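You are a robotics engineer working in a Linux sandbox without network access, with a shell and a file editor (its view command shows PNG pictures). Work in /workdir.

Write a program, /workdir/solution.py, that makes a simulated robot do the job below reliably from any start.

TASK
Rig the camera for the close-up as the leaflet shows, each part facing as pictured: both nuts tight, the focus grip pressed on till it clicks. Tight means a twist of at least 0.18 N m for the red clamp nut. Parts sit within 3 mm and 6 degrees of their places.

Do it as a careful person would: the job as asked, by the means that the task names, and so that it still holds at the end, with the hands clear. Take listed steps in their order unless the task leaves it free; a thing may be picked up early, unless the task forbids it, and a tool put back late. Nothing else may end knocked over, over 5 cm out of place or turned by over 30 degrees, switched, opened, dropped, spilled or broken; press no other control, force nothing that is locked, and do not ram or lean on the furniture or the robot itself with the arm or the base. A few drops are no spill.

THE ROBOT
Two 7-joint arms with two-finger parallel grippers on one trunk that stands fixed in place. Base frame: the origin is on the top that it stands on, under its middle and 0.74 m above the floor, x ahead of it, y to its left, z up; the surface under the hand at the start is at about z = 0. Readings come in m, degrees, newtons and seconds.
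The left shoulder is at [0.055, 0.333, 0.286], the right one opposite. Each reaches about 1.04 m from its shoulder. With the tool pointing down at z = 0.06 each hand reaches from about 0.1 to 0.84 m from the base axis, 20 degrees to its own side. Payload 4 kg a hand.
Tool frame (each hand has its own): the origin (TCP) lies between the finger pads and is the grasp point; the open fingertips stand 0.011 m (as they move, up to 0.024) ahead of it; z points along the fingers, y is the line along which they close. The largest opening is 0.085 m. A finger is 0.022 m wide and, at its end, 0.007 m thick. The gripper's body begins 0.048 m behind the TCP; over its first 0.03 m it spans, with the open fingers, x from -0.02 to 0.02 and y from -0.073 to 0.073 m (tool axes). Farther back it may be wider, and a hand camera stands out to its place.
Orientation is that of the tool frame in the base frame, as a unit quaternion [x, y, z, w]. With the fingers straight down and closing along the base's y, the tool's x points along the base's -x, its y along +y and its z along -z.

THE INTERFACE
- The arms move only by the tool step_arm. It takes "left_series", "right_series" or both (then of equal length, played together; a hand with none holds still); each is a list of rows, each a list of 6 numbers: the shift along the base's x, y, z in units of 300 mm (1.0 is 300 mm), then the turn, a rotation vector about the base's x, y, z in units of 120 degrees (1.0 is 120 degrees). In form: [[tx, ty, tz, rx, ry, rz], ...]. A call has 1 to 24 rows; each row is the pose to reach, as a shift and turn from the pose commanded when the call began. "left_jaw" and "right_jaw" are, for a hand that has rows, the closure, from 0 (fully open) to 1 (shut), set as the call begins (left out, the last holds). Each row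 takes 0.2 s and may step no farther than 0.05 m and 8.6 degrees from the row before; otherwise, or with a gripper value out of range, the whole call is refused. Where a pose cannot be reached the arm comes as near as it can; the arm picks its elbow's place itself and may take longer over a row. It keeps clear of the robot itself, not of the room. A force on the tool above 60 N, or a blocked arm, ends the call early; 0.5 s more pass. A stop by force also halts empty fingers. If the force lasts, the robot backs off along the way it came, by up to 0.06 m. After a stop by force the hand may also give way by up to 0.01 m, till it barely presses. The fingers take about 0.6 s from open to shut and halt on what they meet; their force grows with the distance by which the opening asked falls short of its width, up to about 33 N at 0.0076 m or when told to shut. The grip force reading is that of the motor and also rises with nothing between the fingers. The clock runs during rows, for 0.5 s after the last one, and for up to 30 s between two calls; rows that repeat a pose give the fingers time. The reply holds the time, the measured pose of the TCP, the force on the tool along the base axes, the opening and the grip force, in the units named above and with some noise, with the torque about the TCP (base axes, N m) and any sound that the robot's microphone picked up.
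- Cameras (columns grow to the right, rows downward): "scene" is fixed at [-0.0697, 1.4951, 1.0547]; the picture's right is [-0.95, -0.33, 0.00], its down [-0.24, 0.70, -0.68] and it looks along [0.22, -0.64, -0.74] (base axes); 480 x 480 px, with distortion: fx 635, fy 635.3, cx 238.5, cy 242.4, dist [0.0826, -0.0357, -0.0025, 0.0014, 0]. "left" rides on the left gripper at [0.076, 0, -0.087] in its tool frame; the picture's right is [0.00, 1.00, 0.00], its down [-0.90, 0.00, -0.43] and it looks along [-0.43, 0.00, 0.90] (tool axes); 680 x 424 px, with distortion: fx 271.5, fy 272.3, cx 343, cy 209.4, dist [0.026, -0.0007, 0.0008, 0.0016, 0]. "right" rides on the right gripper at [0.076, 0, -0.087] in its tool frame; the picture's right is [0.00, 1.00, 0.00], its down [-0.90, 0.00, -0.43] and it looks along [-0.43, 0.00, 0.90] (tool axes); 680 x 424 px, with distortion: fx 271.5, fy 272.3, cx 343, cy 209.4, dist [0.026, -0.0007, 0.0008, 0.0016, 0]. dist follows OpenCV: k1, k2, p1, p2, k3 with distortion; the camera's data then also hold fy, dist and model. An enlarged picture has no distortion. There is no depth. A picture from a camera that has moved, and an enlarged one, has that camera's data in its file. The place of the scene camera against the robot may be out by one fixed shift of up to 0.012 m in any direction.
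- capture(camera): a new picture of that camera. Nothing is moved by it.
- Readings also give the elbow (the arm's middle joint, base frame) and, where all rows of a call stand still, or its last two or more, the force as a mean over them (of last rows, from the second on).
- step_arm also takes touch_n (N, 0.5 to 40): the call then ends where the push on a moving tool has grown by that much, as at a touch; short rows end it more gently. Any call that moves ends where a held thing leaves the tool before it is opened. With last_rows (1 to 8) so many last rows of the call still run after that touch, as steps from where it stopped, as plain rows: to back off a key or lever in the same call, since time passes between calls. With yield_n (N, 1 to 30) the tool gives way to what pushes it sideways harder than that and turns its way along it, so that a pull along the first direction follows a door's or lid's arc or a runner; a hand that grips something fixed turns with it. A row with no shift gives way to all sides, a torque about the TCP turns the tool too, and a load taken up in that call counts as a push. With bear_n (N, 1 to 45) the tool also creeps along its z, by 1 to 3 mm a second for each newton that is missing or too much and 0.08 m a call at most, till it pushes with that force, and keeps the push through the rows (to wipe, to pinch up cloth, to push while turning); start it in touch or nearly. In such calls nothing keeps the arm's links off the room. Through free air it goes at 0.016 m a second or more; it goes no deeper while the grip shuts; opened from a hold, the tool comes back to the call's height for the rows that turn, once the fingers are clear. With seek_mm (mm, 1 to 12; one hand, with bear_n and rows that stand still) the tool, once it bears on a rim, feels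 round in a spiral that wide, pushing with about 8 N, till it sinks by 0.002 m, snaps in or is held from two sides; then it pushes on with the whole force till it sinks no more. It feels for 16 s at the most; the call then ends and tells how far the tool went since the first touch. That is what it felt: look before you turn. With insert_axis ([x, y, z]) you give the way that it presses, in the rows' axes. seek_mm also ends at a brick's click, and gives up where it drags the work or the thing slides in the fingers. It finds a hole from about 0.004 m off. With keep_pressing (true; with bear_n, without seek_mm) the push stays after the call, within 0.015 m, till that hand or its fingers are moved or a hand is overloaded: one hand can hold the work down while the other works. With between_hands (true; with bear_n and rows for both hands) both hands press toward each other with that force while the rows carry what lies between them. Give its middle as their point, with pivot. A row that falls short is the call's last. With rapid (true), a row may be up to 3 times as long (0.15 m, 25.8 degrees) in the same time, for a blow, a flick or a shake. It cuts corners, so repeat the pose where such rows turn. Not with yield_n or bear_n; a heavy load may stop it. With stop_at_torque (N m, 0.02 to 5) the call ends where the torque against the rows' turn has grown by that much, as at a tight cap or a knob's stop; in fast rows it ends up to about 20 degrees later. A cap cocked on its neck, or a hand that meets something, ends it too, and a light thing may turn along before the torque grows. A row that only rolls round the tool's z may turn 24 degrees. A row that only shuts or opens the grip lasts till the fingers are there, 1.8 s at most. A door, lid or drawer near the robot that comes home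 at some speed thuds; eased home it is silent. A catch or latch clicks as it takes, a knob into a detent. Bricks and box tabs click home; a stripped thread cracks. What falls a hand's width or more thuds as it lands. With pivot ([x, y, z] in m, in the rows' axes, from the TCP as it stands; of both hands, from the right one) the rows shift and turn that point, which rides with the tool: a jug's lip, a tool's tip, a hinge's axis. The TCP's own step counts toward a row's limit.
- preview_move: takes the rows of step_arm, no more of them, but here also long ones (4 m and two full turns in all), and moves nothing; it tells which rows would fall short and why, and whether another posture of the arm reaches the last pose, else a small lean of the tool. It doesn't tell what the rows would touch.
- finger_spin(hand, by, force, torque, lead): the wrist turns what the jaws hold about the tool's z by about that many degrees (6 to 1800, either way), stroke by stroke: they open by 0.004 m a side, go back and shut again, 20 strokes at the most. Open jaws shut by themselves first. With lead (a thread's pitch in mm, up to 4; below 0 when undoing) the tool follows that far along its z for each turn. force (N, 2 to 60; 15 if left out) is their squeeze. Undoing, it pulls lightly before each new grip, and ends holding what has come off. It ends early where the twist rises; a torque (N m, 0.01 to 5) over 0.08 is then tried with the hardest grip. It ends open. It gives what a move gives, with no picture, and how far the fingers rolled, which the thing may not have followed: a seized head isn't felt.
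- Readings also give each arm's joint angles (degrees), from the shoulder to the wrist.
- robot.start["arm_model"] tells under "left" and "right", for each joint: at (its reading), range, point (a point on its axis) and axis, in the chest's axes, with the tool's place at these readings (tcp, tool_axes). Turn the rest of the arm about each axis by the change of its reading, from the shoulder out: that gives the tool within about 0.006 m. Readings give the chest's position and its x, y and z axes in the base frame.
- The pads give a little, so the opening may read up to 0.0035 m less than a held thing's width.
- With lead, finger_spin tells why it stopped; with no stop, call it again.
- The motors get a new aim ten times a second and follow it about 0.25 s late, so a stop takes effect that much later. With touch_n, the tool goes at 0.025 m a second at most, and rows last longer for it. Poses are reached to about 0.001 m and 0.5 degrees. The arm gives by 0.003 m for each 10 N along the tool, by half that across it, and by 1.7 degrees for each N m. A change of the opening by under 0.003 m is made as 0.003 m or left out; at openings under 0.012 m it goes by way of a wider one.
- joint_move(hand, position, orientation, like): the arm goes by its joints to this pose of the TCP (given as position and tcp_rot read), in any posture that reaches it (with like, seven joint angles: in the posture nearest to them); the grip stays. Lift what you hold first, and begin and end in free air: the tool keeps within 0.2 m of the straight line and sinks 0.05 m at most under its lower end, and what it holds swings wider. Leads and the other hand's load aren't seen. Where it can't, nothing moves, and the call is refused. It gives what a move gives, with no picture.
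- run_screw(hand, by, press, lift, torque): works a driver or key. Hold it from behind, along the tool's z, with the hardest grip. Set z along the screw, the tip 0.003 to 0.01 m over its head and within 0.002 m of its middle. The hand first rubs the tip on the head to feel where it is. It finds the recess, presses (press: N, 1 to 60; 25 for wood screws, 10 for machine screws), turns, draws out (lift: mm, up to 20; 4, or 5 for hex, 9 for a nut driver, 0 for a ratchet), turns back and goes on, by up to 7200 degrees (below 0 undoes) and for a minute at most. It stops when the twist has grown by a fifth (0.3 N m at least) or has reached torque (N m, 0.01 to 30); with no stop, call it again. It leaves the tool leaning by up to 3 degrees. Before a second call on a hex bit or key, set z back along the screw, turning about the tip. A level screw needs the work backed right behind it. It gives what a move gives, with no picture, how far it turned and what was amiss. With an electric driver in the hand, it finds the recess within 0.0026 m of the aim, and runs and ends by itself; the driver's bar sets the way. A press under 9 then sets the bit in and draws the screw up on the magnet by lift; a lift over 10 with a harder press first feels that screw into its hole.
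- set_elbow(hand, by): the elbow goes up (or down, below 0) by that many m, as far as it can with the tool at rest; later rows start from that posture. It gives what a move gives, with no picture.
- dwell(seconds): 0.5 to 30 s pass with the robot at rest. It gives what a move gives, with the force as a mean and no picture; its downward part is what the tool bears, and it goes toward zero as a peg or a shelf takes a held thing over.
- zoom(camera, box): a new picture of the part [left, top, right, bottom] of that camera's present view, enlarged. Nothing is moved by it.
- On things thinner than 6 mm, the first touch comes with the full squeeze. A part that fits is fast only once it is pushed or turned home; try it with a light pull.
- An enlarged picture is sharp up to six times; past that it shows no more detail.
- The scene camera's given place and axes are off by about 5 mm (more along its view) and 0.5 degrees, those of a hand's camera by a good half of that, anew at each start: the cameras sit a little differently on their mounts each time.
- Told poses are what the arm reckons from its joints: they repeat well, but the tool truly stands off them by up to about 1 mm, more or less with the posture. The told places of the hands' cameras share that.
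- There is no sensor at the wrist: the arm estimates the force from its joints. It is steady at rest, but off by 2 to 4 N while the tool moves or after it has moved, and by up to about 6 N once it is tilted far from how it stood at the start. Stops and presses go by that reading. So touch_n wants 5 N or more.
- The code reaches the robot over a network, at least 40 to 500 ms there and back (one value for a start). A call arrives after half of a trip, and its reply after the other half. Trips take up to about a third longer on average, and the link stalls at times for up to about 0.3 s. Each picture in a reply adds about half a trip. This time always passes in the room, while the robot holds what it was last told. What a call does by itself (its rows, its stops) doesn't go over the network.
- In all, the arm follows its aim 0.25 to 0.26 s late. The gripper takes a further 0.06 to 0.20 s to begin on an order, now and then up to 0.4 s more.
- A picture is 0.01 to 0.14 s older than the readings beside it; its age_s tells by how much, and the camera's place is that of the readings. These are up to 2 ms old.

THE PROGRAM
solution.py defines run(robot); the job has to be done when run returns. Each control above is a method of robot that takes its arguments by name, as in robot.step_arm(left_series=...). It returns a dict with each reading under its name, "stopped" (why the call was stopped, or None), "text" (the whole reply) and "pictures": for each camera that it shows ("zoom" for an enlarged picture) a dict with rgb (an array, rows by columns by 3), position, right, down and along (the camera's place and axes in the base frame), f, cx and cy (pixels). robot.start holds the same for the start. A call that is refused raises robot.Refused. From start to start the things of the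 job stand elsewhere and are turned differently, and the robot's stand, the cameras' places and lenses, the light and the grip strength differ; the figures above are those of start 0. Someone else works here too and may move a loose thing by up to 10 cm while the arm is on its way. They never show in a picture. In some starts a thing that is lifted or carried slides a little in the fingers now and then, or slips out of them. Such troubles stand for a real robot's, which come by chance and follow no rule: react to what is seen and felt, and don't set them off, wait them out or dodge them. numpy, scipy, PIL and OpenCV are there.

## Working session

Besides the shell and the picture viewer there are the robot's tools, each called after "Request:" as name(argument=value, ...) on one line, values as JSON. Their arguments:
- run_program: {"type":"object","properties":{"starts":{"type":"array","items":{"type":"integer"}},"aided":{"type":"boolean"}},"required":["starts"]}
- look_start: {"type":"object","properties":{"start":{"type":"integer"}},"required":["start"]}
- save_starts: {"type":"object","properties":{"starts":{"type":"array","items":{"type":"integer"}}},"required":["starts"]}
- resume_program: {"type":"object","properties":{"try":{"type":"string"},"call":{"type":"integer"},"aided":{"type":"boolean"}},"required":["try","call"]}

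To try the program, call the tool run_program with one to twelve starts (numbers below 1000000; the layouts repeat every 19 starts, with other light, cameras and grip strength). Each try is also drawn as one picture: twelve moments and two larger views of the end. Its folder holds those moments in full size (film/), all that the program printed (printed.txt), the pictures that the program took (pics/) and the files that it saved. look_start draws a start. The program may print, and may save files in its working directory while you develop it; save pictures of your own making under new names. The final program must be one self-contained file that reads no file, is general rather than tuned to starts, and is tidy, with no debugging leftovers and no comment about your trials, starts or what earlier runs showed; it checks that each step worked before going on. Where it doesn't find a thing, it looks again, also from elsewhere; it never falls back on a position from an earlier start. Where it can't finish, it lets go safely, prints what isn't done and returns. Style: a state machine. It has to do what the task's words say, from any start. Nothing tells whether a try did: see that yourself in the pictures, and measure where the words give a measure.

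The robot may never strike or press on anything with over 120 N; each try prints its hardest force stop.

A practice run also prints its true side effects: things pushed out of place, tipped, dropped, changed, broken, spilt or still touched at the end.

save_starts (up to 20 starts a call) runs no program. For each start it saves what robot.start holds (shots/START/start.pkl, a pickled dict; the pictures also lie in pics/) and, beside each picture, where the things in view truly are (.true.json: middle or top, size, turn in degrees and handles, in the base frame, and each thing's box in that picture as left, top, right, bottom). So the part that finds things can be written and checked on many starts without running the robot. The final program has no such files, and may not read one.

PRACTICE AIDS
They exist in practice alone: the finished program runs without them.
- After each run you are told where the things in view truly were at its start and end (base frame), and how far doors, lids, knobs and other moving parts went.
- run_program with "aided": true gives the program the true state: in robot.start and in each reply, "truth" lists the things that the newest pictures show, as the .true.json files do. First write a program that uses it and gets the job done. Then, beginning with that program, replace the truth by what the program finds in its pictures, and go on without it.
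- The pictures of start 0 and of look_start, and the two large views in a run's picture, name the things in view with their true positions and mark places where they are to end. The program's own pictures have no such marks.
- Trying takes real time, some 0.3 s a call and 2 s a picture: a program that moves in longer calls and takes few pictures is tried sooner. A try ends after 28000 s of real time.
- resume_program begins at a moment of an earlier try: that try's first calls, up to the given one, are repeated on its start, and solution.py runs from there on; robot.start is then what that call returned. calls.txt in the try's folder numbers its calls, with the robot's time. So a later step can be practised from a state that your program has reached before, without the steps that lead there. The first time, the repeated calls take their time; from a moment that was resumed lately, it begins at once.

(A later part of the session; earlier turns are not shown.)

```bash
cd /workdir && cat w/src/10_geometry.py w/src/20_parts.py
```

```text
import math
from collections import Counter
from contextlib import suppress
from dataclasses import dataclass, replace
from functools import cached_property, lru_cache
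from itertools import islice, product

import cv2
import numpy as np
from scipy.spatial import cKDTree
from scipy.spatial.transform import Rotation

MM = 0.001
UP = np.array([0.0, 0.0, 1.0])
DARK, METAL, WHITE, RED, YELLOW, TEAL, PURPLE, GREEN, ORANGE, BLUE, SLATE, HOLE, CHROME, SCREEN = range(14)


# ---------------------------------------------------------------- poses and solids

def pose(x=0.0, y=0.0, z=0.0, yaw=0.0):
    """A 4 x 4 pose: a shift in metres and a turn about z in degrees."""
    c, s = math.cos(math.radians(yaw)), math.sin(math.radians(yaw))
    return np.array([[c, -s, 0, x], [s, c, 0, y], [0, 0, 1, z], [0, 0, 0, 1.0]])


def shift(vector):
    return pose(*vector)


def turn(axis, degrees):
    result = np.eye(4)
    result[:3, :3] = Rotation.from_rotvec(np.asarray(axis, float) * degrees, degrees=True).as_matrix()
    return result


def inverse(frame):
    result = np.eye(4)
    result[:3, :3] = frame[:3, :3].T
    result[:3, 3] = -frame[:3, :3].T @ frame[:3, 3]
    return result


def apply(frame, points):
    return np.asarray(points) @ frame[:3, :3].T + frame[:3, 3]


def nudged(frame, step):
    """The frame shifted by step[:3] and turned about its own origin by the rotation vector step[3:]."""
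    result = frame.copy()
    result[:3, :3] = Rotation.from_rotvec(step[3:6]).as_matrix() @ frame[:3, :3]
    result[:3, 3] += step[:3]
    return result


def difference(start, end):
    """The step with which `nudged` takes start to end."""
    spin = Rotation.from_matrix(end[:3, :3] @ start[:3, :3].T).as_rotvec()
    return np.r_[end[:3, 3] - start[:3, 3], spin]


def apart(first, second):
    """Distance (m) and angle (degrees) between two poses."""
    step = difference(first, second)
    return np.linalg.norm(step[:3]), math.degrees(np.linalg.norm(step[3:]))


def yaw_of(frame):
    return math.degrees(math.atan2(frame[1, 0], frame[0, 0]))


def tilt_of(frame):
    """The angle in degrees between a frame's z and the vertical."""
    return math.degrees(math.acos(np.clip(frame[2, 2], -1, 1)))


def raised(frame, height, way=UP):
    return shift(way * height) @ frame


def swivelled(frame, point, axis, degrees):
    """The frame turned about a line through a point; both are given in the base frame."""
    return shift(point) @ turn(axis, degrees) @ shift(-point) @ frame


def wrap(degrees):
    return (degrees + 180.0) % 360.0 - 180.0


def unit(vectors):
    return vectors / np.maximum(np.linalg.norm(vectors, axis=-1, keepdims=True), 1e-12)


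def box(x, y, z, tint, taper=(0, 0)):
    """A convex solid as two rings of corners (mm); the taper narrows the top."""
    def ring(height, dx, dy):
        x0, x1, y0, y1 = x[0] + dx, x[1] - dx, y[0] + dy, y[1] - dy
        return [(x0, y0, height), (x1, y0, height), (x1, y1, height), (x0, y1, height)]
    return np.array(ring(z[0], 0, 0), float), np.array(ring(z[1], *taper), float), tint


def drum(axis, middle, radius, span, tint, end_radius=None, sides=24):
    """A cylinder or cone along x (axis 0) or z (axis 2); middle holds the two other coordinates."""
    angles = np.arange(sides) * 2 * math.pi / sides

    def ring(r, at):
        a, b, c = middle[0] + r * np.cos(angles), middle[1] + r * np.sin(angles), np.full(sides, float(at))
        return np.stack([c, a, b] if axis == 0 else [a, b, c], axis=1)
    return ring(radius, span[0]), ring(end_radius or radius, span[1]), tint


def both(half):
    return (-half, half)


class Shape:
    """A rigid thing made of convex solids, in its own frame.

    Its edges are rounded by `fillet` mm, and creases of fewer degrees than `crease` do not show.
    """

    def __init__(self, solids, fillet=0.0, crease=18):
        self.fillet, self.flush = fillet * MM, math.cos(math.radians(crease))
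        self.rings = [(low * MM, high * MM) for low, high, _ in solids]
        normals, offsets, tints, starts, edges, bounds = [], [], [], [], [], []
        for low, high, tint in solids:
            low, high, n, first = low * MM, high * MM, len(low), len(normals)
            corners = np.vstack([low, high])
            faces = [np.array([low[i], low[(i + 1) % n], high[(i + 1) % n], high[i]]) for i in range(n)]
            for face in faces + [low, high]:
                spokes = face - face.mean(0)
                normal = unit(np.cross(spokes, np.roll(spokes, -1, 0)).sum(0) * 1e12)
                normal *= np.sign(normal @ (face.mean(0) - corners.mean(0)))
                normals.append(normal)
                offsets.append(normal @ face.mean(0))
                tints.append(tint)
            for i in range(n):
                j = (i + 1) % n
                edges.append((low[i], high[i], first + (i - 1) % n, first + i, n > 8))
                edges.append((low[i], low[j], first + i, first + n, False))
                edges.append((high[i], high[j], first + i, first + n + 1, False))
            starts.append(first)
            bounds.append((corners.min(0), corners.max(0)))
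        self.normals, self.offsets, self.tints = np.array(normals), np.array(offsets), np.array(tints)
        self.starts, self.bounds = np.array(starts), np.array(bounds)
        self.tails, self.heads, self.left, self.right, self.smooth = (np.array(v) for v in zip(*edges))
        self.vertices = np.vstack([ring for rings in self.rings for ring in rings])
        self.low, self.high = self.bounds[:, 0].min(0), self.bounds[:, 1].max(0)
        self.middle = (self.low + self.high) / 2
        self.radius = np.linalg.norm(self.high - self.low) / 2
        self.corners = np.stack(np.meshgrid(*zip(self.low, self.high)), -1).reshape(-1, 3)

    def distance(self, points):
        """A lower bound on each point's distance from the shape, below zero inside it."""
        return np.maximum.reduceat(points @ self.normals.T - self.offsets, self.starts, axis=1).min(1)

    def grounded(self, frame):
        """The frame lifted or lowered till the shape touches the table."""
        return raised(frame, -apply(frame, self.vertices)[:, 2].min())

    def skin(self, spacing):
        """Points spread over the surface of the solids."""
        points = []
        for low, high in self.rings:
            ring = np.hstack([low, high])
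            lengths = np.r_[0, np.cumsum(np.linalg.norm(np.roll(low, -1, 0) - low, axis=1))]
            marks = np.arange(0, lengths[-1], spacing)
            if len(low) <= 8:
                marks = np.r_[marks, lengths[:-1]]
            ring = np.stack([np.interp(marks, lengths, np.r_[column, column[0]]) for column in ring.T], 1)
            rows = int(np.linalg.norm(high - low, axis=1).max() / spacing) + 2
            points += [ring[:, :3] + (ring[:, 3:] - ring[:, :3]) * t for t in np.linspace(0, 1, rows)]
            for cap in (ring[:, :3], ring[:, 3:]):
                rows = int(np.linalg.norm(cap - cap.mean(0), axis=1).min() / spacing) + 1
                points += [cap.mean(0) + (cap - cap.mean(0)) * t for t in np.arange(rows) / rows]
        points = np.vstack(points)
        return points[np.unique(np.round(points / spacing * 2), axis=0, return_index=True)[1]]

    @cached_property
    def probe(self):
        """Points spread over the faces, away from the edges, for checking colours."""
        random, points = np.random.default_rng(0), []
        for low, high in self.rings:
            after, later = np.roll(low, -1, 0), np.roll(high, -1, 0)
            hubs = [np.tile(ring.mean(0), (len(low), 1)) for ring in (low, high)]
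            for a, b, c in ((low, after, high), (after, later, high), (hubs[0], low, after), (hubs[1], high, later)):
                areas = np.linalg.norm(np.cross(b - a, c - a), axis=1) * 90 / self.radius ** 2
                index = np.repeat(np.arange(len(a)), (areas + random.random(len(a))).astype(int))
                mix = random.dirichlet((1.5, 1.5, 1.5), len(index))
                points.append(a[index] * mix[:, :1] + b[index] * mix[:, 1:2] + c[index] * mix[:, 2:])
        return np.vstack(points)

    def cast(self, eye, rays):
        """For unit rays from the eye: the distance to the first hit (inf if none) and the face hit."""
        depth, face = np.full(len(rays), np.inf), np.zeros(len(rays), int)
        near = np.linalg.norm(np.cross(rays, self.middle - eye), axis=1) < self.radius + MM
        if near.any():
            slope = rays[near] @ self.normals.T
            reach = (self.offsets - self.normals @ eye) / np.where(np.abs(slope) < 1e-9, 1e-9, slope)
            entering = np.where(slope <= -1e-9, reach, -np.inf)
            enter = np.maximum.reduceat(entering, self.starts, axis=1)
            leave = np.minimum.reduceat(np.where(slope > -1e-9, reach, np.inf), self.starts, axis=1)
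            enter[(enter > leave) | (enter < 0)] = np.inf
            solid = enter.argmin(1)
            depth[near] = enter.min(1)
            own = np.searchsorted(self.starts, np.arange(len(self.normals)), 'right') - 1 == solid[:, None]
            face[near] = np.where(own, entering, -np.inf).argmax(1)
        return depth, face

    def outline(self, eye, spacing):
        """Points on the edges that can be seen from the eye, with their directions."""
        facing = self.normals @ eye > self.offsets
        a, b = facing[self.left], facing[self.right]
        chosen = np.flatnonzero(np.where(self.smooth, a != b, a | b) & (self.tints[self.left] < CHROME))
        lengths = np.linalg.norm(self.heads - self.tails, axis=1)[chosen]
        marks = np.arange(spacing / 2, lengths.sum(), spacing)
        index = np.searchsorted(np.cumsum(lengths), marks)
        share = 1 - (np.cumsum(lengths)[index] - marks) / lengths[index]
        edge = chosen[index]
        along = self.heads[edge] - self.tails[edge]
        points = self.tails[edge] + along * share[:, None]
        rays, distance = unit(points - eye), np.linalg.norm(points - eye, axis=1)
        aside = unit(np.cross(along, rays)) * 0.15 * MM
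        depth, face = self.cast(eye, np.vstack([rays, unit(points + aside - eye), unit(points - aside - eye)]))
        (own, one, two), (_, face1, face2) = np.minimum(depth, 9).reshape(3, -1), face.reshape(3, -1)
        seam = ((np.abs(one - two) < 2 * MM) & (self.tints[face1] == self.tints[face2])
                & ((self.normals[face1] * self.normals[face2]).sum(1) > self.flush))
        keep = (own > distance - 0.3 * MM) & ~seam
        left, right = self.normals[self.left[edge]], self.normals[self.right[edge]]
        outward = np.where((a != b)[edge, None], unit(aside), unit(left + right))
        outward *= np.sign((outward * (left + right)).sum(1))[:, None]
        inset = np.maximum((outward * (left + right)).sum(1) - 1, 0) * (np.abs((left * right).sum(1)) < 0.1)
        inset *= self.tints[self.left[edge]] != HOLE
        return (points - outward * (inset * self.fillet)[:, None])[keep], unit(along[keep])


# ---------------------------------------------------------------- the kit (all sizes in mm)
# The sled's x runs from the camera toward the hood; its focus block is on the -y side.

def span(sign, a, b):
    return sorted((sign * a, sign * b))


def tenon(x, y, z):
    return [box(x, y, (z[0], z[1] - 2), METAL), box(x, y, (z[1] - 2, z[1]), METAL, (1.2, 1.2))]


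def opening(x, y, top):
    return box(x, y, (top - 1, top + 0.05), HOLE)


def socket(x, y):
    return box(both(x / 2), both(y / 2), (-0.05, 1), HOLE)


def bore(radius, bottom, top):
    return drum(2, (0, 0), radius, (bottom - 0.05, top + 0.05), HOLE, sides=16)


def pin(middle, radius, z):
    return [drum(2, middle, radius, (z[0], z[1] - 1), METAL, sides=12),
            drum(2, middle, radius, (z[1] - 1, z[1]), METAL, radius - 1, sides=12)]


def sled_shape():
    solids = [box(both(154.5), both(50), (0, 15), DARK), box((1, 39), (-85.7, -49), (0, 29.7), DARK),
              *pin((20, -68), 4.1, (29.7, 42.3)), box((26, 40.2), both(12), (15, 53.4), METAL),
              box((62, 98.2), both(19), (15, 37.8), METAL), *tenon((71.9, 88.2), both(12.1), (37.8, 47.2)),
              box((-83.1, -17), both(19), (15, 39.8), METAL), *tenon((-70.2, -29.8), both(8.1), (39.8, 52.3))]
    for end in (-1, 1):
        saddle = span(end, 123, 147.3)
        solids += [box(span(end, 147.3, 154.2), both(50), (15, 45.9), METAL), box(saddle, both(50), (15, 22.3), METAL),
                   *pin((end * STUD, 0), 3, (34.2, 64.2))]
        for y in (both(22), (38, 50), (-50, -38)):
            solids += [box(saddle, y, (22.3, 31.2), METAL), box(saddle, y, (31.2, 34.2), METAL, (0, 1.9))]
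    return Shape(solids, 0.7)


def camera_shape():
    solids = [box(both(35), both(29), (0, 71.8), DARK), opening((-31.1, -8.9), both(19.1), 71.8),
              opening((-3.2, 2.1), both(12.6), 71.8), *tenon((14.9, 27.1), both(12.1), (71.8, 81)),
              box((35, 46.1), both(29.1), (8.6, 12.6), METAL), box((-28, 8), (-29.05, -28), (45, 65), SCREEN),
              socket(41.4, 17.2)]
    for side in (-1, 1):
        solids += [box((35, 46.1), span(side, 25.6, 29.1), (12.6, 50), METAL),
                   box((39.8, 46.1), span(side, 19.6, 25.6), (12.6, 50), METAL)]
    return Shape(solids, 0.9)


def floodlight_shape():
    solids = [box(both(14), both(27), (0, 46), TEAL), box((14, 22.8), both(27), (0, 7), TEAL), socket(11, 11)]
    for side in (-1, 1):
        solids += [box((14, 22.8), span(side, 22.6, 27), (7, 46), TEAL),
                   box((19.2, 22.8), span(side, 19, 22.6), (7, 46), TEAL)]
    return Shape(solids, 0.7)


def lens_shape():
    rings = [(25, -31.1, -28, METAL), (19.1, -28, -20, CHROME), (24, -20, 24, DARK), (24, 24, 27.2, YELLOW),
             (24, 27.2, 32, DARK)]
    return Shape([drum(0, (0, 0), radius, (a, b), tint, sides=32) for radius, a, b, tint in rings])


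def hood_shape():
    slots = [opening(span(side, 8.3, 15.7), both(31), 78) for side in (-1, 1)]
    return plain(48, 76, 78, DARK, 1.0, *slots, box(both(24.05), both(23.5), (21.5, 65.7), HOLE), socket(17.3, 25.2))


def filter_shape(tint):
    sides = [box(both(3), span(side, 22.4, 30), (7.6, 51.6), tint) for side in (-1, 1)]
    return Shape([*sides, *(box(both(3), both(30), z, tint) for z in ((0, 7.6), (51.6, 85)))], 0.5)


def bar_shape():
    tenons = [solid for y in (-60, 0, 60) for solid in tenon(both(5), (y - 5, y + 5), (14, 25.2))]
    return plain(26, 156, 14, METAL, 0.4, *tenons, socket(13.2, 25.2))


def microphone_shape():
    return plain(24.2, 24.2, 18, DARK, 1.3, socket(11, 11), drum(0, (0, 29), 9, (-30, -4.3), CHROME),
                 drum(0, (0, 29), 12, (-4.3, 28.5), PURPLE), drum(0, (0, 29), 12, (28.5, 34), PURPLE, 8))


def card_rack_shape():
    cuts = (-80, -63.6, -56.4, -23.6, -16.4, 17.2, 22.8, 57.2, 62.8, 80)
    return Shape([box(both(80), both(33), (0, 4), SLATE)]
                 + [box(cuts[i:i + 2], both(33), (4, 19.7), SLATE) for i in range(0, 10, 2)], 0.3)


def sloped(foot, top, half, height, tint):
    """A solid whose extent in x changes from foot to top."""
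    return box(foot, both(half), (0, 0), tint)[0], box(top, both(half), (height, height), tint)[0], tint


def trunk_shape():
    pole = drum(2, (0, 0), 19, (110, 0), DARK, sides=8)[0], drum(2, (-170, 0), 24, (800, 0), DARK, sides=8)[0], DARK
    return Shape([drum(2, (0, 0), 46, (0, 55), DARK, sides=12), drum(2, (0, 0), 36, (55, 92), DARK, sides=12),
                  box((-110, 73), both(27), (92, 122), DARK), pole])


def plain(x, y, height, tint, fillet, *extras):
    return Shape([box(both(x / 2), both(y / 2), (0, height), tint), *extras], fillet)


def footed(x, y, height, tint, fillet):
    """A block whose foot is chamfered all round."""
    dx, dy = min(1.2, x / 4.5), 1.2
    return Shape([box(both(x / 2 - dx), both(y / 2 - dy), (0, 2), tint, (-dx, -dy)),
                  box(both(x / 2), both(y / 2), (2, height), tint)], fillet, 35)


STUD = 134.7
SHAPES = {
    'sled': sled_shape(),
    'rod': Shape([drum(0, (0, 0), 7.4, both(146), DARK)]),
    'clamp': plain(24, 90, 12, METAL, 0.3, bore(3.7, 0, 12)),
    'nut': Shape([drum(2, (0, 0), 8, (0, 5), RED), drum(2, (0, 0), 14.3, (5, 18.2), RED), bore(3.2, 0, 18.2)], 0.5),
    'grip': Shape([drum(2, (0, 0), 15.6, (0, 20.4), WHITE), bore(4.3, 0, 1)]),
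    'camera': camera_shape(),
    'lens': lens_shape(),
    'cartridge': footed(4.1, 24, 36, BLUE, 0.1),
    'battery': footed(21, 37, 50, YELLOW, 0.3),
    'hood': hood_shape(),
    'green': filter_shape(GREEN),
    'orange': filter_shape(ORANGE),
    'bar': bar_shape(),
    'floodlight': floodlight_shape(),
    'microphone': microphone_shape(),
    'monitor': plain(68, 22, 52, DARK, 1.6, box(both(30), (-11.05, -10), (5, 47), SCREEN), socket(11, 11)),
    'diffuser': footed(4.2, 44, 60, WHITE, 0.1),
    'card rack': card_rack_shape(),
    'rod rack': Shape([box(span(end, 92, 108.2), both(40.3), (0, 11.6), SLATE) for end in (-1, 1)]
                      + [box(both(92), both(5.9), (0, 4.2), SLATE)], 0.3),
    'leaflet': Shape([sloped((0, 3), (149, 152), 210, 262, WHITE)]),
    'leaflet stand': Shape([sloped((0, 193), (149, 155), 211, 264, WHITE)]),
    'trunk': trunk_shape(),
    'column': Shape([drum(2, (0, 0), 48, (0, 190), WHITE, sides=16), drum(2, (0, 0), 62, (190, 340), WHITE, sides=16)]),
}


@dataclass(frozen=True)
class Hold:
    """A way to grip a part: closing along its y (across 0) or its x (across 90), with sizes in mm."""
    across: float
    width: float
    height: float
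    spot: tuple = (0, 0)
    cost: float = 0.0


@dataclass(frozen=True)
class Clasp:
    """A way to grip a part that has fallen: the axis to close along, the width there and the pads' middle (mm)."""
    axis: int
    width: float
    middle: tuple


def clasps(middle, *widths):
    """Clasps about one point along x, y and z, where a width is given."""
    return tuple(Clasp(axis, width, middle) for axis, width in enumerate(widths) if width)


@dataclass(frozen=True)
class Kind:
    """How a part is told apart and handled; heights are in mm.

    period: its look repeats every so many degrees about z (0 for a round one)
    proof: the least score that counts as having found it
    holds: how it is held for fitting, with the height of the fingertips
    rest: its origin's height where it lies ready
    guide: how far above its seat the guides begin
    drop: how far above its seat it is let go
    pitch: how far the hand may lean while fitting it
    falls: the turns, as rotation vectors in degrees, that it may lie in after a fall
    clasps: how it is held to roll it upright again, or to take it from where it has fallen
    """
    period: int
    proof: float
    holds: tuple = ()
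    rest: float = 0.0
    guide: float = 0.0
    drop: float = 0.0
    pitch: float = 36.0
    falls: tuple = ()
    clasps: tuple = ()


STANDING, INVERTED = (0, 0, 0), (0, 180, 0)
ON_FRONT, ON_BACK, ON_LEFT, ON_RIGHT = (0, 90, 0), (0, -90, 0), (-90, 0, 0), (90, 0, 0)
SIDES = (ON_FRONT, ON_BACK, ON_LEFT, ON_RIGHT)


def card(thickness, width, height, exposed, guide, proof):
    holds = (Hold(90, thickness, height - exposed), Hold(0, width, height - exposed, cost=6))
    spare = clasps((0, 0, height - 5.8), 0, width) + clasps((0, 0, height / 2), 0, width, height * (height < 80))
    return Kind(180, proof, holds, rest=4, guide=guide, falls=(ON_FRONT, ON_LEFT), clasps=spare)


KINDS = {
    'sled': Kind(360, 0.33),
    'card rack': Kind(180, 0.3),
    'rod rack': Kind(180, 0.33),
    'rod': Kind(180, 0.5, (Hold(0, 14.8, -4.5, (-2, 0)), *(Hold(0, 14.8, -4.5, (x, 0), 4) for x in both(30))),
                rest=13.6, guide=24, pitch=24, clasps=clasps((-60, 0, 0), 0, 14.8) + clasps((60, 0, 0), 0, 14.8)),
    'camera': Kind(360, 0.35, (Hold(0, 58, 42, (-1, 0)), Hold(0, 58, 56, (-1, 0), 0.6), Hold(90, 70, 56, cost=2)),
                   guide=13, falls=(*SIDES, (0, -170, 0)),
                   clasps=clasps((0, 0, 36), 0, 58) + clasps((0, 0, 62), 70) + clasps((5, 0, 36), 0, 0, 71.8)),
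    'hood': Kind(180, 0.45, (Hold(90, 48, 65), Hold(0, 76, 52, cost=0.4), Hold(90, 48, 45, cost=0.1)),
                 guide=10, falls=(ON_FRONT, ON_LEFT, INVERTED), clasps=clasps((0, 0, 39), 48, 76, 78)),
    'lens': Kind(360, 0.35, (Hold(0, 48, -9, (2, 0)),), rest=24.7, guide=60, falls=(ON_FRONT, ON_BACK),
                 clasps=clasps((2, 0, 0), 0, 48) + clasps((0.45, 0, 0), 63.1)),
    'bar': Kind(180, 0.35, (Hold(90, 26, 3, (0, 27)), Hold(90, 26, 3, (0, -27))), guide=10, pitch=24,
                falls=(ON_FRONT, INVERTED), clasps=clasps((0, 45, 7), 26) + clasps((0, -45, 7), 26)),
    'floodlight': Kind(360, 0.3, (Hold(0, 54, 22, (1, 0)), Hold(90, 36.8, 26, (4.4, 0), 2)), guide=12, drop=0.7,
                       falls=(*SIDES, INVERTED), clasps=clasps((0, 0, 23), 0, 54, 46) + clasps((4.4, 21, 23), 36.8)
                       + clasps((4.4, -21, 23), 36.8)),
    'battery': Kind(180, 0.4, (Hold(0, 37, 35), Hold(90, 21, 30, cost=1)),
                    guide=31, falls=(ON_FRONT, ON_LEFT), clasps=clasps((0, 0, 25), 21, 37, 50)),
    'microphone': Kind(360, 0.38, (Hold(0, 24, 9),), guide=12, drop=0.4, falls=(ON_LEFT, ON_RIGHT, (0, 44, 0), (0, -48, 0)),
                       clasps=clasps((2, 0, 29), 64) + clasps((6, 0, 29), 0, 24) + clasps((0, 0, 9), 24.2, 24.2)
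                       + clasps((3, 0, 20.5), 0, 0, 41)),
    'monitor': Kind(360, 0.45, (Hold(0, 22, 28), Hold(90, 68, 28, cost=0.6)), guide=12, drop=0.7,
                    falls=(*SIDES, INVERTED), clasps=clasps((0, 0, 26), 68, 22, 52)),
    'clamp': Kind(180, 0.42, (Hold(90, 24, 2), *(Hold(90, 24, 4.5, (0, y), 0.1 + abs(y) / 16) for y in (0, 32, -32))),
                  guide=27, drop=5.8, pitch=0, falls=(ON_FRONT,), clasps=clasps((0, 0, 6), 24)),
    'grip': Kind(0, 0.42, (Hold(0, 31, 5),),
                 guide=13, drop=1.5, pitch=0, falls=(ON_FRONT, INVERTED), clasps=clasps((0, 0, 10.2), 0, 31, 20.4)),
    'nut': Kind(0, 0.4, (Hold(0, 28.6, 6.5),), guide=15, drop=5, pitch=0, falls=(ON_FRONT, INVERTED),
                clasps=clasps((0, 0, 11.6), 0, 28.6) + clasps((0, 0, 9.1), 0, 0, 18.2)),
    'green': card(6, 60, 85, 16, 66, 0.3),
    'orange': card(6, 60, 85, 16, 66, 0.33),
    'cartridge': card(4.1, 24, 36, 15, 17, 0.23),
    'diffuser': card(4.2, 44, 60, 16, 40, 0.26),
}
CARDS = ('green', 'orange', 'cartridge', 'diffuser')
BLOCKS = ('clamp', 'battery', 'cartridge', 'diffuser')
STOREY = 0.045


def lying(kind, spin):
    """A part's pose on the bare table, turned by a rotation vector, with its middle over the origin."""
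    return SHAPES[kind].grounded(turn(spin, 1) @ shift(-SHAPES[kind].middle))


def twins(kind, frame):
    """The poses in which a part looks the same as in this one."""
    return [frame @ pose(yaw=yaw) for yaw in range(0, 360, KINDS[kind].period or 360)]


def upended(kind, frame):
    """The pose in which a part fills the same room with its top where its foot was."""
    return frame @ swivelled(np.eye(4), SHAPES[kind].middle, (1, 0, 0), 180)


@lru_cache(maxsize=None)
def leanings(kind):
    """Poses of a part that leans on other things or lies on top of them, with its middle over the origin."""
    shape, period = SHAPES[kind], KINDS[kind].period
    step = min(math.degrees(0.012 / shape.radius), 22)
    tilts = np.linspace(0, 180, 2 * round(90 / step) + 1)
    if kind in ('rod', 'lens'):
        spins = [(0, tilt - 90, 0) for tilt in tilts]
    else:
        counts = np.maximum(np.round(period * np.sin(np.radians(tilts)) / step), 1)
        spins = [pose(yaw=period * i / count)[:3, 1] * tilt for tilt, count in zip(tilts, counts) for i in np.arange(count)]
    poses = [lying(kind, spin) for spin in spins]
    return [raised(at, lift) for at in poses for lift in np.arange(0, STOREY, 0.011) if apply(at, shape.middle)[2] + lift < 0.066]


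# The leaflet's steps in their order: the part, what it sits on, and where in that thing's frame.
LEAFLET = [
    ('rod', 'sled', (0, 30, 29.8)), ('rod', 'sled', (0, -30, 29.8)),
    ('clamp', 'sled', (-134.5, 0, 37.3)), ('clamp', 'sled', (134.5, 0, 37.3)),
    ('nut', 'sled', (-STUD, 0, 49.3)), ('nut', 'sled', (STUD, 0, 49.3)), ('grip', 'sled', (20, -68, 30)),
    ('camera', 'sled', (-50, 0, 39.8)),
    ('lens', 'camera', (66.9, 0, 37.6)),
    ('cartridge', 'camera', (-0.55, 0, 55.8)), ('battery', 'camera', (-20, 0, 41.8)),
    ('hood', 'sled', (80, 0, 37.8)),
    ('orange', 'hood', (-12, 0, 13)), ('green', 'hood', (12, 0, 13)),
    ('bar', 'camera', (21, 0, 71.8)),
    ('microphone', 'bar', (0, 0, 14)), ('floodlight', 'bar', (0, 60, 14)), ('monitor', 'bar', (0, -60, 14)),
    ('diffuser', 'floodlight', (16.6, 0, 7)),
]
```

```bash
cd /workdir && cat w/src/30_vision.py
```

```text
# ---------------------------------------------------------------- pictures and fitting

HUES = {RED: (2, 14, 0.4), YELLOW: (55, 22, 0.2), TEAL: (182, 16, 0.25), PURPLE: (286, 18, 0.25),
        GREEN: (128, 28, 0.25), ORANGE: (25, 14, 0.4), BLUE: (220, 14, 0.35), SLATE: (214, 16, 0.13)}
TABLE_POINTS = np.stack(np.meshgrid(np.arange(0, 0.52, 0.012), np.arange(-0.6, 1.1, 0.012), [0]), -1).reshape(-1, 3)


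def slack(x, y, z, *degrees):
    """How freely a fit may shift (mm) and turn a thing."""
    return np.r_[np.array([x, y, z]) * MM, np.radians(degrees)]


ON_TABLE = slack(30, 30, 0.2, 0.06, 0.06, 29)
ASKEW = slack(6, 6, 10, 8, 8, 8)


def ramp(values, zero, one):
    return np.clip((values - zero) / (one - zero), 0, 1)


def likeness(colours, tint):
    """How well colours (rows by columns by 3, relative to the table's grey) suit a tint, from 0 to 1."""
    hue, saturation, value = np.moveaxis(cv2.cvtColor(colours.astype(np.float32), cv2.COLOR_RGB2HSV), -1, 0)
    saturation = saturation * value / (value + 0.1)
    if tint in HUES:
        middle, spread, least = HUES[tint]
        return ramp(np.abs(wrap(hue - middle)), spread * 1.4, spread * 0.7) * ramp(saturation, least * 0.6, least * 1.2)
    if tint == SCREEN:
        return ramp(value, 0.5, 0.8)
    zero, one = {DARK: (0.95, 0.6), HOLE: (0.9, 0.5), METAL: (0.7, 1.3), WHITE: (0.9, 1.3), CHROME: (0, 1.2)}[tint]
    return ramp(value, zero, one) * ramp(saturation, 0.32, 0.18)


def sample(image, pixels):
    return cv2.remap(image, pixels.astype(np.float32), None, cv2.INTER_LINEAR, borderMode=cv2.BORDER_CONSTANT)


def structure(image, blur):
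    """The colour structure tensor (xx, xy, yy) of an image, relative to its local brightness."""
    image = cv2.GaussianBlur(image.astype(np.float32), (0, 0), blur)
    level = cv2.blur(cv2.blur(image.mean(2), (15, 15)), (15, 15))[..., None] + 25
    gx, gy = (cv2.Sobel(image, cv2.CV_32F, dx, 1 - dx) * ((blur + 0.6) / 8) / level for dx in (1, 0))
    third = np.full((1, 3), 1 / 3, np.float32)
    return np.dstack([cv2.transform(product, third) for product in (gx * gx, gx * gy, gy * gy)])


def edge_strength(tensor, nx, ny):
    """How strong an edge with this normal is, less what points the other way."""
    xx, xy, yy = np.moveaxis(tensor, -1, 0)
    across = xx * (nx * nx) + xy * (2 * nx * ny) + yy * (ny * ny)
    return np.sqrt(np.maximum(across, 0)) - 1.5 * np.sqrt(np.maximum(xx + yy - across, 0))


class View:
    """An undistorted picture with the poses of its camera (x right, y down, z along the view) and of the tool."""

    def __init__(self, rgb, frame, f, cx, cy, blockers=(), tool=None):
        self.rgb, self.frame, self.f, self.centre, self.tool = rgb, frame, f, np.array([cx, cy]), tool
        self.size = np.array(rgb.shape[1::-1])
        self.blockers = list(blockers)
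        self.tensors = {}

    @property
    def eye(self):
        return self.frame[:3, 3]

    @cached_property
    def grey(self):
        """The table's colour in this picture."""
        points = TABLE_POINTS[self.sees(TABLE_POINTS)]
        colours = sample(self.rgb, self.project(points)[None])[0] if len(points) else np.zeros((0, 3))
        colours = colours[(np.ptp(colours, axis=1) < 0.3 * colours.max(1)) & (colours.min(1) > 70)]
        return np.median(colours, 0).astype(np.float32) if len(colours) > 8 else np.full(3, 150, np.float32)

    @cached_property
    def open_area(self):
        """A coarse mask (one cell for 4 x 4 pixels) of what no blocker hides."""
        pixels = np.stack(np.meshgrid(*(np.arange(1.5, n, 4) for n in self.size)), -1)
        rays, free = self.rays(pixels.reshape(-1, 2)), np.ones(pixels.shape[:2], bool)
        for shape, frame in self.blockers:
            free &= np.isinf(shape.cast(apply(inverse(frame), self.eye), rays @ frame[:3, :3])[0]).reshape(free.shape)
        return cv2.erode(np.float32(free), np.ones((3, 3)), borderValue=0)

    def project(self, points):
        local = (points - self.eye) @ self.frame[:3, :3]
        return local[..., :2] / np.maximum(local[..., 2:], 1e-6) * self.f + self.centre

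    def rays(self, pixels):
        local = (np.asarray(pixels, float) - self.centre) / self.f
        return unit(np.concatenate([local, np.ones_like(local[..., :1])], -1) @ self.frame[:3, :3].T)

    def inside(self, pixels, margin=2):
        return ((pixels > margin) & (pixels < self.size - 1 - margin)).all(-1)

    def sees(self, points, others=()):
        """Which points are in the picture and not behind a blocker or one of the (shape, pose) pairs."""
        seen = self.inside(self.project(points))
        seen[seen] = ~hidden(self.eye, points[seen], self.blockers + list(others))
        return seen

    def colours(self, points):
        """The points' colours against the table's: as seen, and with the glare taken off where they are burnt out."""
        seen = sample(self.rgb, self.project(points)[None])[0].astype(np.float32)
        burnt = seen.max(1, keepdims=True) > 250
        return np.array([seen / self.grey, np.where(burnt, np.maximum(2 * seen - 255, 0) / self.grey.mean(), seen / self.grey)])

    def tensor(self, blur):
        if blur not in self.tensors:
            self.tensors[blur] = structure(self.rgb, blur)
        return self.tensors[blur]


def hidden(eye, points, solids):
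    """Which points lie behind one of the (shape, pose) pairs as seen from the eye."""
    result = np.zeros(len(points), bool)
    if not len(points):
        return result
    rays, distance = unit(points - eye), np.linalg.norm(points - eye, axis=1)
    for shape, frame in solids:
        toward = apply(frame, shape.middle) - eye
        if toward @ toward - (rays @ toward).max() ** 2 < shape.radius ** 2:
            result |= shape.cast(apply(inverse(frame), eye), rays @ frame[:3, :3])[0] < distance - 0.6 * MM
    return result


@dataclass
class Edges:
    """Model edge points in one view and the picture's edges near each; offsets are in metres."""
    view: View
    points: np.ndarray
    normals: np.ndarray
    offsets: np.ndarray
    weights: np.ndarray
    pixel: float
    spacing: float

    @property
    def matched(self):
        tolerance = max(1.2 * self.pixel, 0.45 * MM)
        return np.minimum((self.weights * (np.abs(self.offsets) < tolerance)).max(1) * 2, 1)


def find_edges(view, shape, frame, reach, others=()):
    if not view.inside(view.project(apply(frame, np.vstack([shape.corners, shape.middle]))), -60).any():
        return None
    pixel = np.linalg.norm(apply(frame, shape.middle) - view.eye) / view.f
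    spacing = max(2.5 * pixel, shape.radius / 70)
    points, along = shape.outline(apply(inverse(frame), view.eye), spacing)
    points, along = apply(frame, points), along @ frame[:3, :3].T
    seen = view.sees(points, others)
    points, along = points[seen], along[seen]
    if not len(points):
        return None
    normals = unit(np.cross(along, points - view.eye))
    pixels = view.project(points)
    tangent = unit(view.project(points + along * MM) - pixels)
    across = tangent[:, ::-1] * [1, -1]
    per_metre = ((view.project(points + normals * MM) - pixels) * across).sum(1) / MM
    blur = 1.6 if reach > 14 * pixel else 0.8
    half = int(min(max(reach / pixel, 4), 90) / blur) + 1
    steps = np.arange(-half, half + 1) * blur
    line = pixels[:, None] + across[:, None] * steps[None, :, None]
    strength = np.mean([edge_strength(sample(view.tensor(blur), line + tangent[:, None] * k * blur),
                                      across[:, :1], across[:, 1:]) for k in (-2, 0, 2)], axis=0)
    before, at, after = strength[:, :-2], strength[:, 1:-1], strength[:, 2:]
    peak = (at > before) & (at >= after) & (at > 0.006)
    fine = (before - after) / (2 * np.minimum(before - 2 * at + after, -1e-9))
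    weights = np.where(peak, at ** 2 / (at ** 2 + 0.03 ** 2) + np.minimum(at, 0.3), 0)
    offsets = (steps[1:-1] + np.where(peak, fine, 0) * blur) / per_metre[:, None]
    best = np.argsort(-weights, axis=1)[:, :6]
    return Edges(view, points, normals, *(np.take_along_axis(v, best, 1) for v in (offsets, weights)), pixel, spacing)


def solve_edges(found, slopes, prior_slopes, prior_gaps, reach):
    """The parameter step that lays the model edges on the picture's, matching ever more strictly."""
    slopes = np.vstack(slopes)
    offsets, weights = (np.vstack([getattr(e, key) for e in found]) for key in ('offsets', 'weights'))
    floor = np.concatenate([np.full(len(e.points), max(0.8 * e.pixel, 0.22 * MM)) for e in found])
    step = np.zeros(slopes.shape[1])
    for spread in np.geomspace(reach / 2, max(reach / 8, 0.2 * MM), 8):
        sigma = np.maximum(spread, floor)
        gaps = offsets - (slopes @ step)[:, None]
        match = weights * np.exp(-0.5 * (gaps / sigma[:, None]) ** 2)
        match /= match.sum(1, keepdims=True) + 0.15
        trust = 1 / (6 * floor) ** 2
        normal = (slopes.T * (match.sum(1) * trust)) @ slopes + prior_slopes.T @ prior_slopes
        step = np.linalg.solve(normal, slopes.T @ ((match * offsets).sum(1) * trust) + prior_slopes.T @ prior_gaps)
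    return step


def shrinking(reach):
    """Ever smaller search distances, ending near a millimetre."""
    return np.geomspace(reach, min(reach, 1.2 * MM), 2 + int(math.log2(max(reach / (2 * MM), 1))))


def slopes_about(edges, origin):
    return np.c_[edges.normals, np.cross(edges.points - origin, edges.normals)]


def edges_of(pieces, frame, views, reach, others):
    """The edges of a rigid set of (shape, pose within the frame) pieces, which may hide each other."""
    placed = [(shape, frame @ offset) for shape, offset in pieces]
    found = (find_edges(view, *piece, reach, placed[:i] + placed[i + 1:] + list(others))
             for view in views for i, piece in enumerate(placed))
    return [edges for edges in found if edges]


def fit(pieces, start, views, reach, freedom=ON_TABLE, others=(), axes=np.eye(3)):
    """The pose that suits the pictures' edges; the freedom tells how far it may stray along and about the axes."""
    frame, prior = start, np.kron(np.eye(2), axes.T) / freedom[:, None]
    for distance in shrinking(reach):
        found = edges_of(pieces, frame, views, distance, others)
        if found:
            slopes = [slopes_about(e, frame[:3, 3]) for e in found]
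            frame = nudged(frame, solve_edges(found, slopes, prior, prior @ difference(frame, start), distance))
    return frame


def calibrate(pieces, frame, views, correction, reach, others=()):
    """Fits a thing on the table and the camera's seat on the hand together, and corrects the views."""
    start = frame
    prior = np.diag(1 / np.r_[ON_TABLE, [2.5 * MM] * 3, [math.radians(0.35)] * 3])
    for distance in [reach, *shrinking(reach), 1.2 * MM]:
        found = edges_of(pieces, frame, views, distance, others)
        if not found:
            break
        slopes = [np.c_[slopes_about(e, frame[:3, 3]),
                        -slopes_about(e, e.view.eye) @ np.kron(np.eye(2), e.view.frame[:3, :3])] for e in found]
        gaps = np.r_[difference(frame, start), difference(correction, np.eye(4))]
        step = solve_edges(found, slopes, prior, prior @ gaps, distance)
        frame, change = nudged(frame, step[:6]), nudged(np.eye(4), step[6:])
        correction = correction @ change
        for view in views:
            view.frame = view.frame @ change
    return frame, correction


def alone(shape):
    return [(shape, np.eye(4))]


@dataclass
class Verdict:
    """How well pictures bear out a pose: the shares of edges and colours found, and how much was in view.

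    The evidence grows with each edge found and shrinks with each one missed, which tells look-alike poses apart.
    """
    edges: float = 0.0
    colours: float = 0.0
    extent: float = 0.0
    evidence: float = 0.0

    @property
    def score(self):
        return self.edges * (0.3 + 0.7 * self.colours) * self.extent / (self.extent + 0.1)


def judge(shape, frame, views, others=()):
    edges, colours, weights, extent, evidence = [], {}, [], 0.0, 0.0
    skin = apply(frame, shape.probe)
    for view in views:
        found = find_edges(view, shape, frame, MM, others)
        if found is None:
            continue
        rays = unit(skin - view.eye)
        depth, face = shape.cast(apply(inverse(frame), view.eye), rays @ frame[:3, :3])
        front = np.abs(depth - np.linalg.norm(skin - view.eye, axis=1)) < MM
        seen = front & view.sees(skin, others)
        if not seen.any():
            continue
        share = seen.sum() / front.sum()
        extent += share
        edges.append(found.matched.mean())
        evidence += (found.matched - 0.35).sum() * found.spacing
        weights.append(share ** 2 / max(found.pixel, MM))
        observed, tints = view.colours(skin[seen]), shape.tints[face[seen]]
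        for tint in set(tints):
            colours.setdefault(tint, []).append(likeness(observed[:, tints == tint], tint).max(0))
    if not edges:
        return Verdict()
    colours = [np.concatenate(values) for values in colours.values()]
    colour = np.average([c.mean() for c in colours], weights=[len(c) ** 0.5 for c in colours])
    return Verdict(np.average(edges, weights=weights), colour, extent, evidence * (0.3 + 0.7 * colour))


def chamfer_strength(shape, frame, views):
    """How clearly the pictures show chamfered corners where a block at this pose has its foot."""
    total, aside, along = 0.0, np.linspace(-0.25, 0.25, 7)[:, None, None], np.linspace(-0.25, 0.25, 3)[:, None]
    for view, corner in product(views, shape.corners[::2]):
        a, b = view.project(apply(frame, [corner - np.sign(corner) * 1.2 * MM, corner + UP * 2 * MM]))
        across = (b - a)[::-1] * [1, -1]
        tensors = sample(view.tensor(0.8), (a + b) / 2 + aside * across + along * (b - a))
        total += max(edge_strength(tensors, *unit(across)).mean(1).max(), 0)
    return total


class Sweep:
    """Pictures laid over each other on level planes, where a thing's upper edges coincide at their height."""
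    CELL, LAYER, BINS = 2.5 * MM, 4 * MM, 8

    def __init__(self, views, low, high, border=0.09):
        self.views, self.pad = views, int(border / self.CELL) + 2
        self.origin = np.asarray(low[:2]) - self.pad * self.CELL
        count = ((np.asarray(high[:2]) - low[:2]) / self.CELL).astype(int) + 2 * self.pad
        self.grid = np.stack(np.meshgrid(*(np.arange(n) for n in count)), -1) * self.CELL + self.origin
        self.maps = {}

    def flattened(self, layer):
        """Each view's colours on the plane, with a weight for how well it sees each cell."""
        x, y = self.origin
        for view in self.views:
            plane = np.array([[self.CELL, 0, x], [0, self.CELL, y], [0, 0, layer * self.LAYER]])
            plane[:, 2] -= view.eye
            lens = np.array([[view.f, 0, view.centre[0]], [0, view.f, view.centre[1]], [0, 0, 1]])
            onto = lens @ view.frame[:3, :3].T @ plane
            flags, size = cv2.INTER_LINEAR | cv2.WARP_INVERSE_MAP, self.grid.shape[1::-1]
            coarse = np.array([[0.25, 0, -0.375], [0, 0.25, -0.375], [0, 0, 1]])
            weight = cv2.warpPerspective(view.open_area, coarse @ onto, size, flags=flags)
            offset = np.float32(self.grid - view.eye[:2])
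            weight *= (offset @ view.frame[:2, 2] + plane[2, 2] * view.frame[2, 2] > 0)
            weight /= (1 + (offset ** 2).sum(-1) / plane[2, 2] ** 2) ** 1.5
            if weight.any():
                yield cv2.warpPerspective(view.rgb, onto, size, flags=flags, borderMode=cv2.BORDER_REPLICATE), weight, view

    def prepare(self, layer, tints):
        tints = [tint for tint in tints if (layer, tint) not in self.maps]
        channels = [] if (layer, -1) in self.maps else list(range(-self.BINS, 0))
        if not tints + channels:
            return
        sums = {key: np.zeros(self.grid.shape[:2], np.float32) for key in tints + channels}
        total = np.full(self.grid.shape[:2], 0.1, np.float32)
        for image, weight, view in self.flattened(layer):
            total += weight
            for tint in tints:
                sums[tint] += likeness(image / view.grey, tint) * weight
            tensor = structure(image, 0.6) if channels else None
            for channel in channels:
                angle = channel * math.pi / self.BINS
                strength = np.maximum(edge_strength(tensor, math.cos(angle), math.sin(angle)), 0)
                sums[channel] += strength / (strength + 0.04) * weight
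        for key, values in sums.items():
            levels = np.uint8(values / total * 255 + 0.5)
            self.maps[layer, key] = cv2.dilate(levels, np.ones((3, 3))) if key < 0 else levels

    def tally(self, points, channels):
        """For each place of the origin, the mean of the maps under the points."""
        rows, columns = np.array(self.grid.shape[:2]) - 2 * self.pad
        total = np.zeros((rows, columns), np.uint32)
        cells = np.clip(np.round(points[:, :2] / self.CELL).astype(int) + self.pad, 0, 2 * self.pad)
        for (i, j), z, channel in zip(cells, points[:, 2], channels):
            total += self.maps[round(z / self.LAYER), channel][j:j + rows, i:i + columns]
        return np.float32(total) / (255 * len(points))

    def search(self, shape, resting, period, count):
        """The likeliest poses of a shape in a resting pose whose look repeats every `period` degrees."""
        above = apply(inverse(resting), UP * 6)
        rim, along = shape.outline(above, shape.radius / 12)
        rim, along = apply(resting, rim), along @ resting[:3, :3].T
        rim, along = rim[np.abs(along[:, 2]) < 0.7], along[np.abs(along[:, 2]) < 0.7]
        rays = unit(shape.probe - above)
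        depth, face = shape.cast(above, rays)
        top = np.flatnonzero(np.abs(depth - np.linalg.norm(shape.probe - above, axis=1)) < MM)
        top = top[::len(top) // 40 + 1]
        patches, tints = apply(resting, shape.probe[top]), shape.tints[face[top]]
        for layer in {round(z / self.LAYER) for z in np.r_[rim[:, 2], patches[:, 2]]}:
            self.prepare(layer, set(tints[np.round(patches[:, 2] / self.LAYER) == layer]))
        yaws = np.arange(0, period, min(15, math.degrees(2.2 * self.CELL / shape.radius)))
        best, best_yaw = 0, 0
        for yaw in yaws:
            spin = pose(yaw=yaw)
            bins = np.round((np.arctan2(along[:, 1], along[:, 0]) + math.radians(yaw + 90)) / math.pi * self.BINS)
            scores = (self.tally(apply(spin, rim), bins.astype(int) % self.BINS - self.BINS)
                      * (0.15 + self.tally(apply(spin, patches), tints)))
            best, best_yaw = np.maximum(best, scores), np.where(scores > best, yaw, best_yaw)
        peaks = np.argwhere(best == cv2.dilate(best, np.ones((9, 9))))
        peaks = peaks[np.argsort(-best[tuple(peaks.T)])[:count]]
        return [(float(best[j, i]), pose(*self.grid[j + self.pad, i + self.pad], 0, best_yaw[j, i]) @ resting)
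                for j, i in peaks]
```

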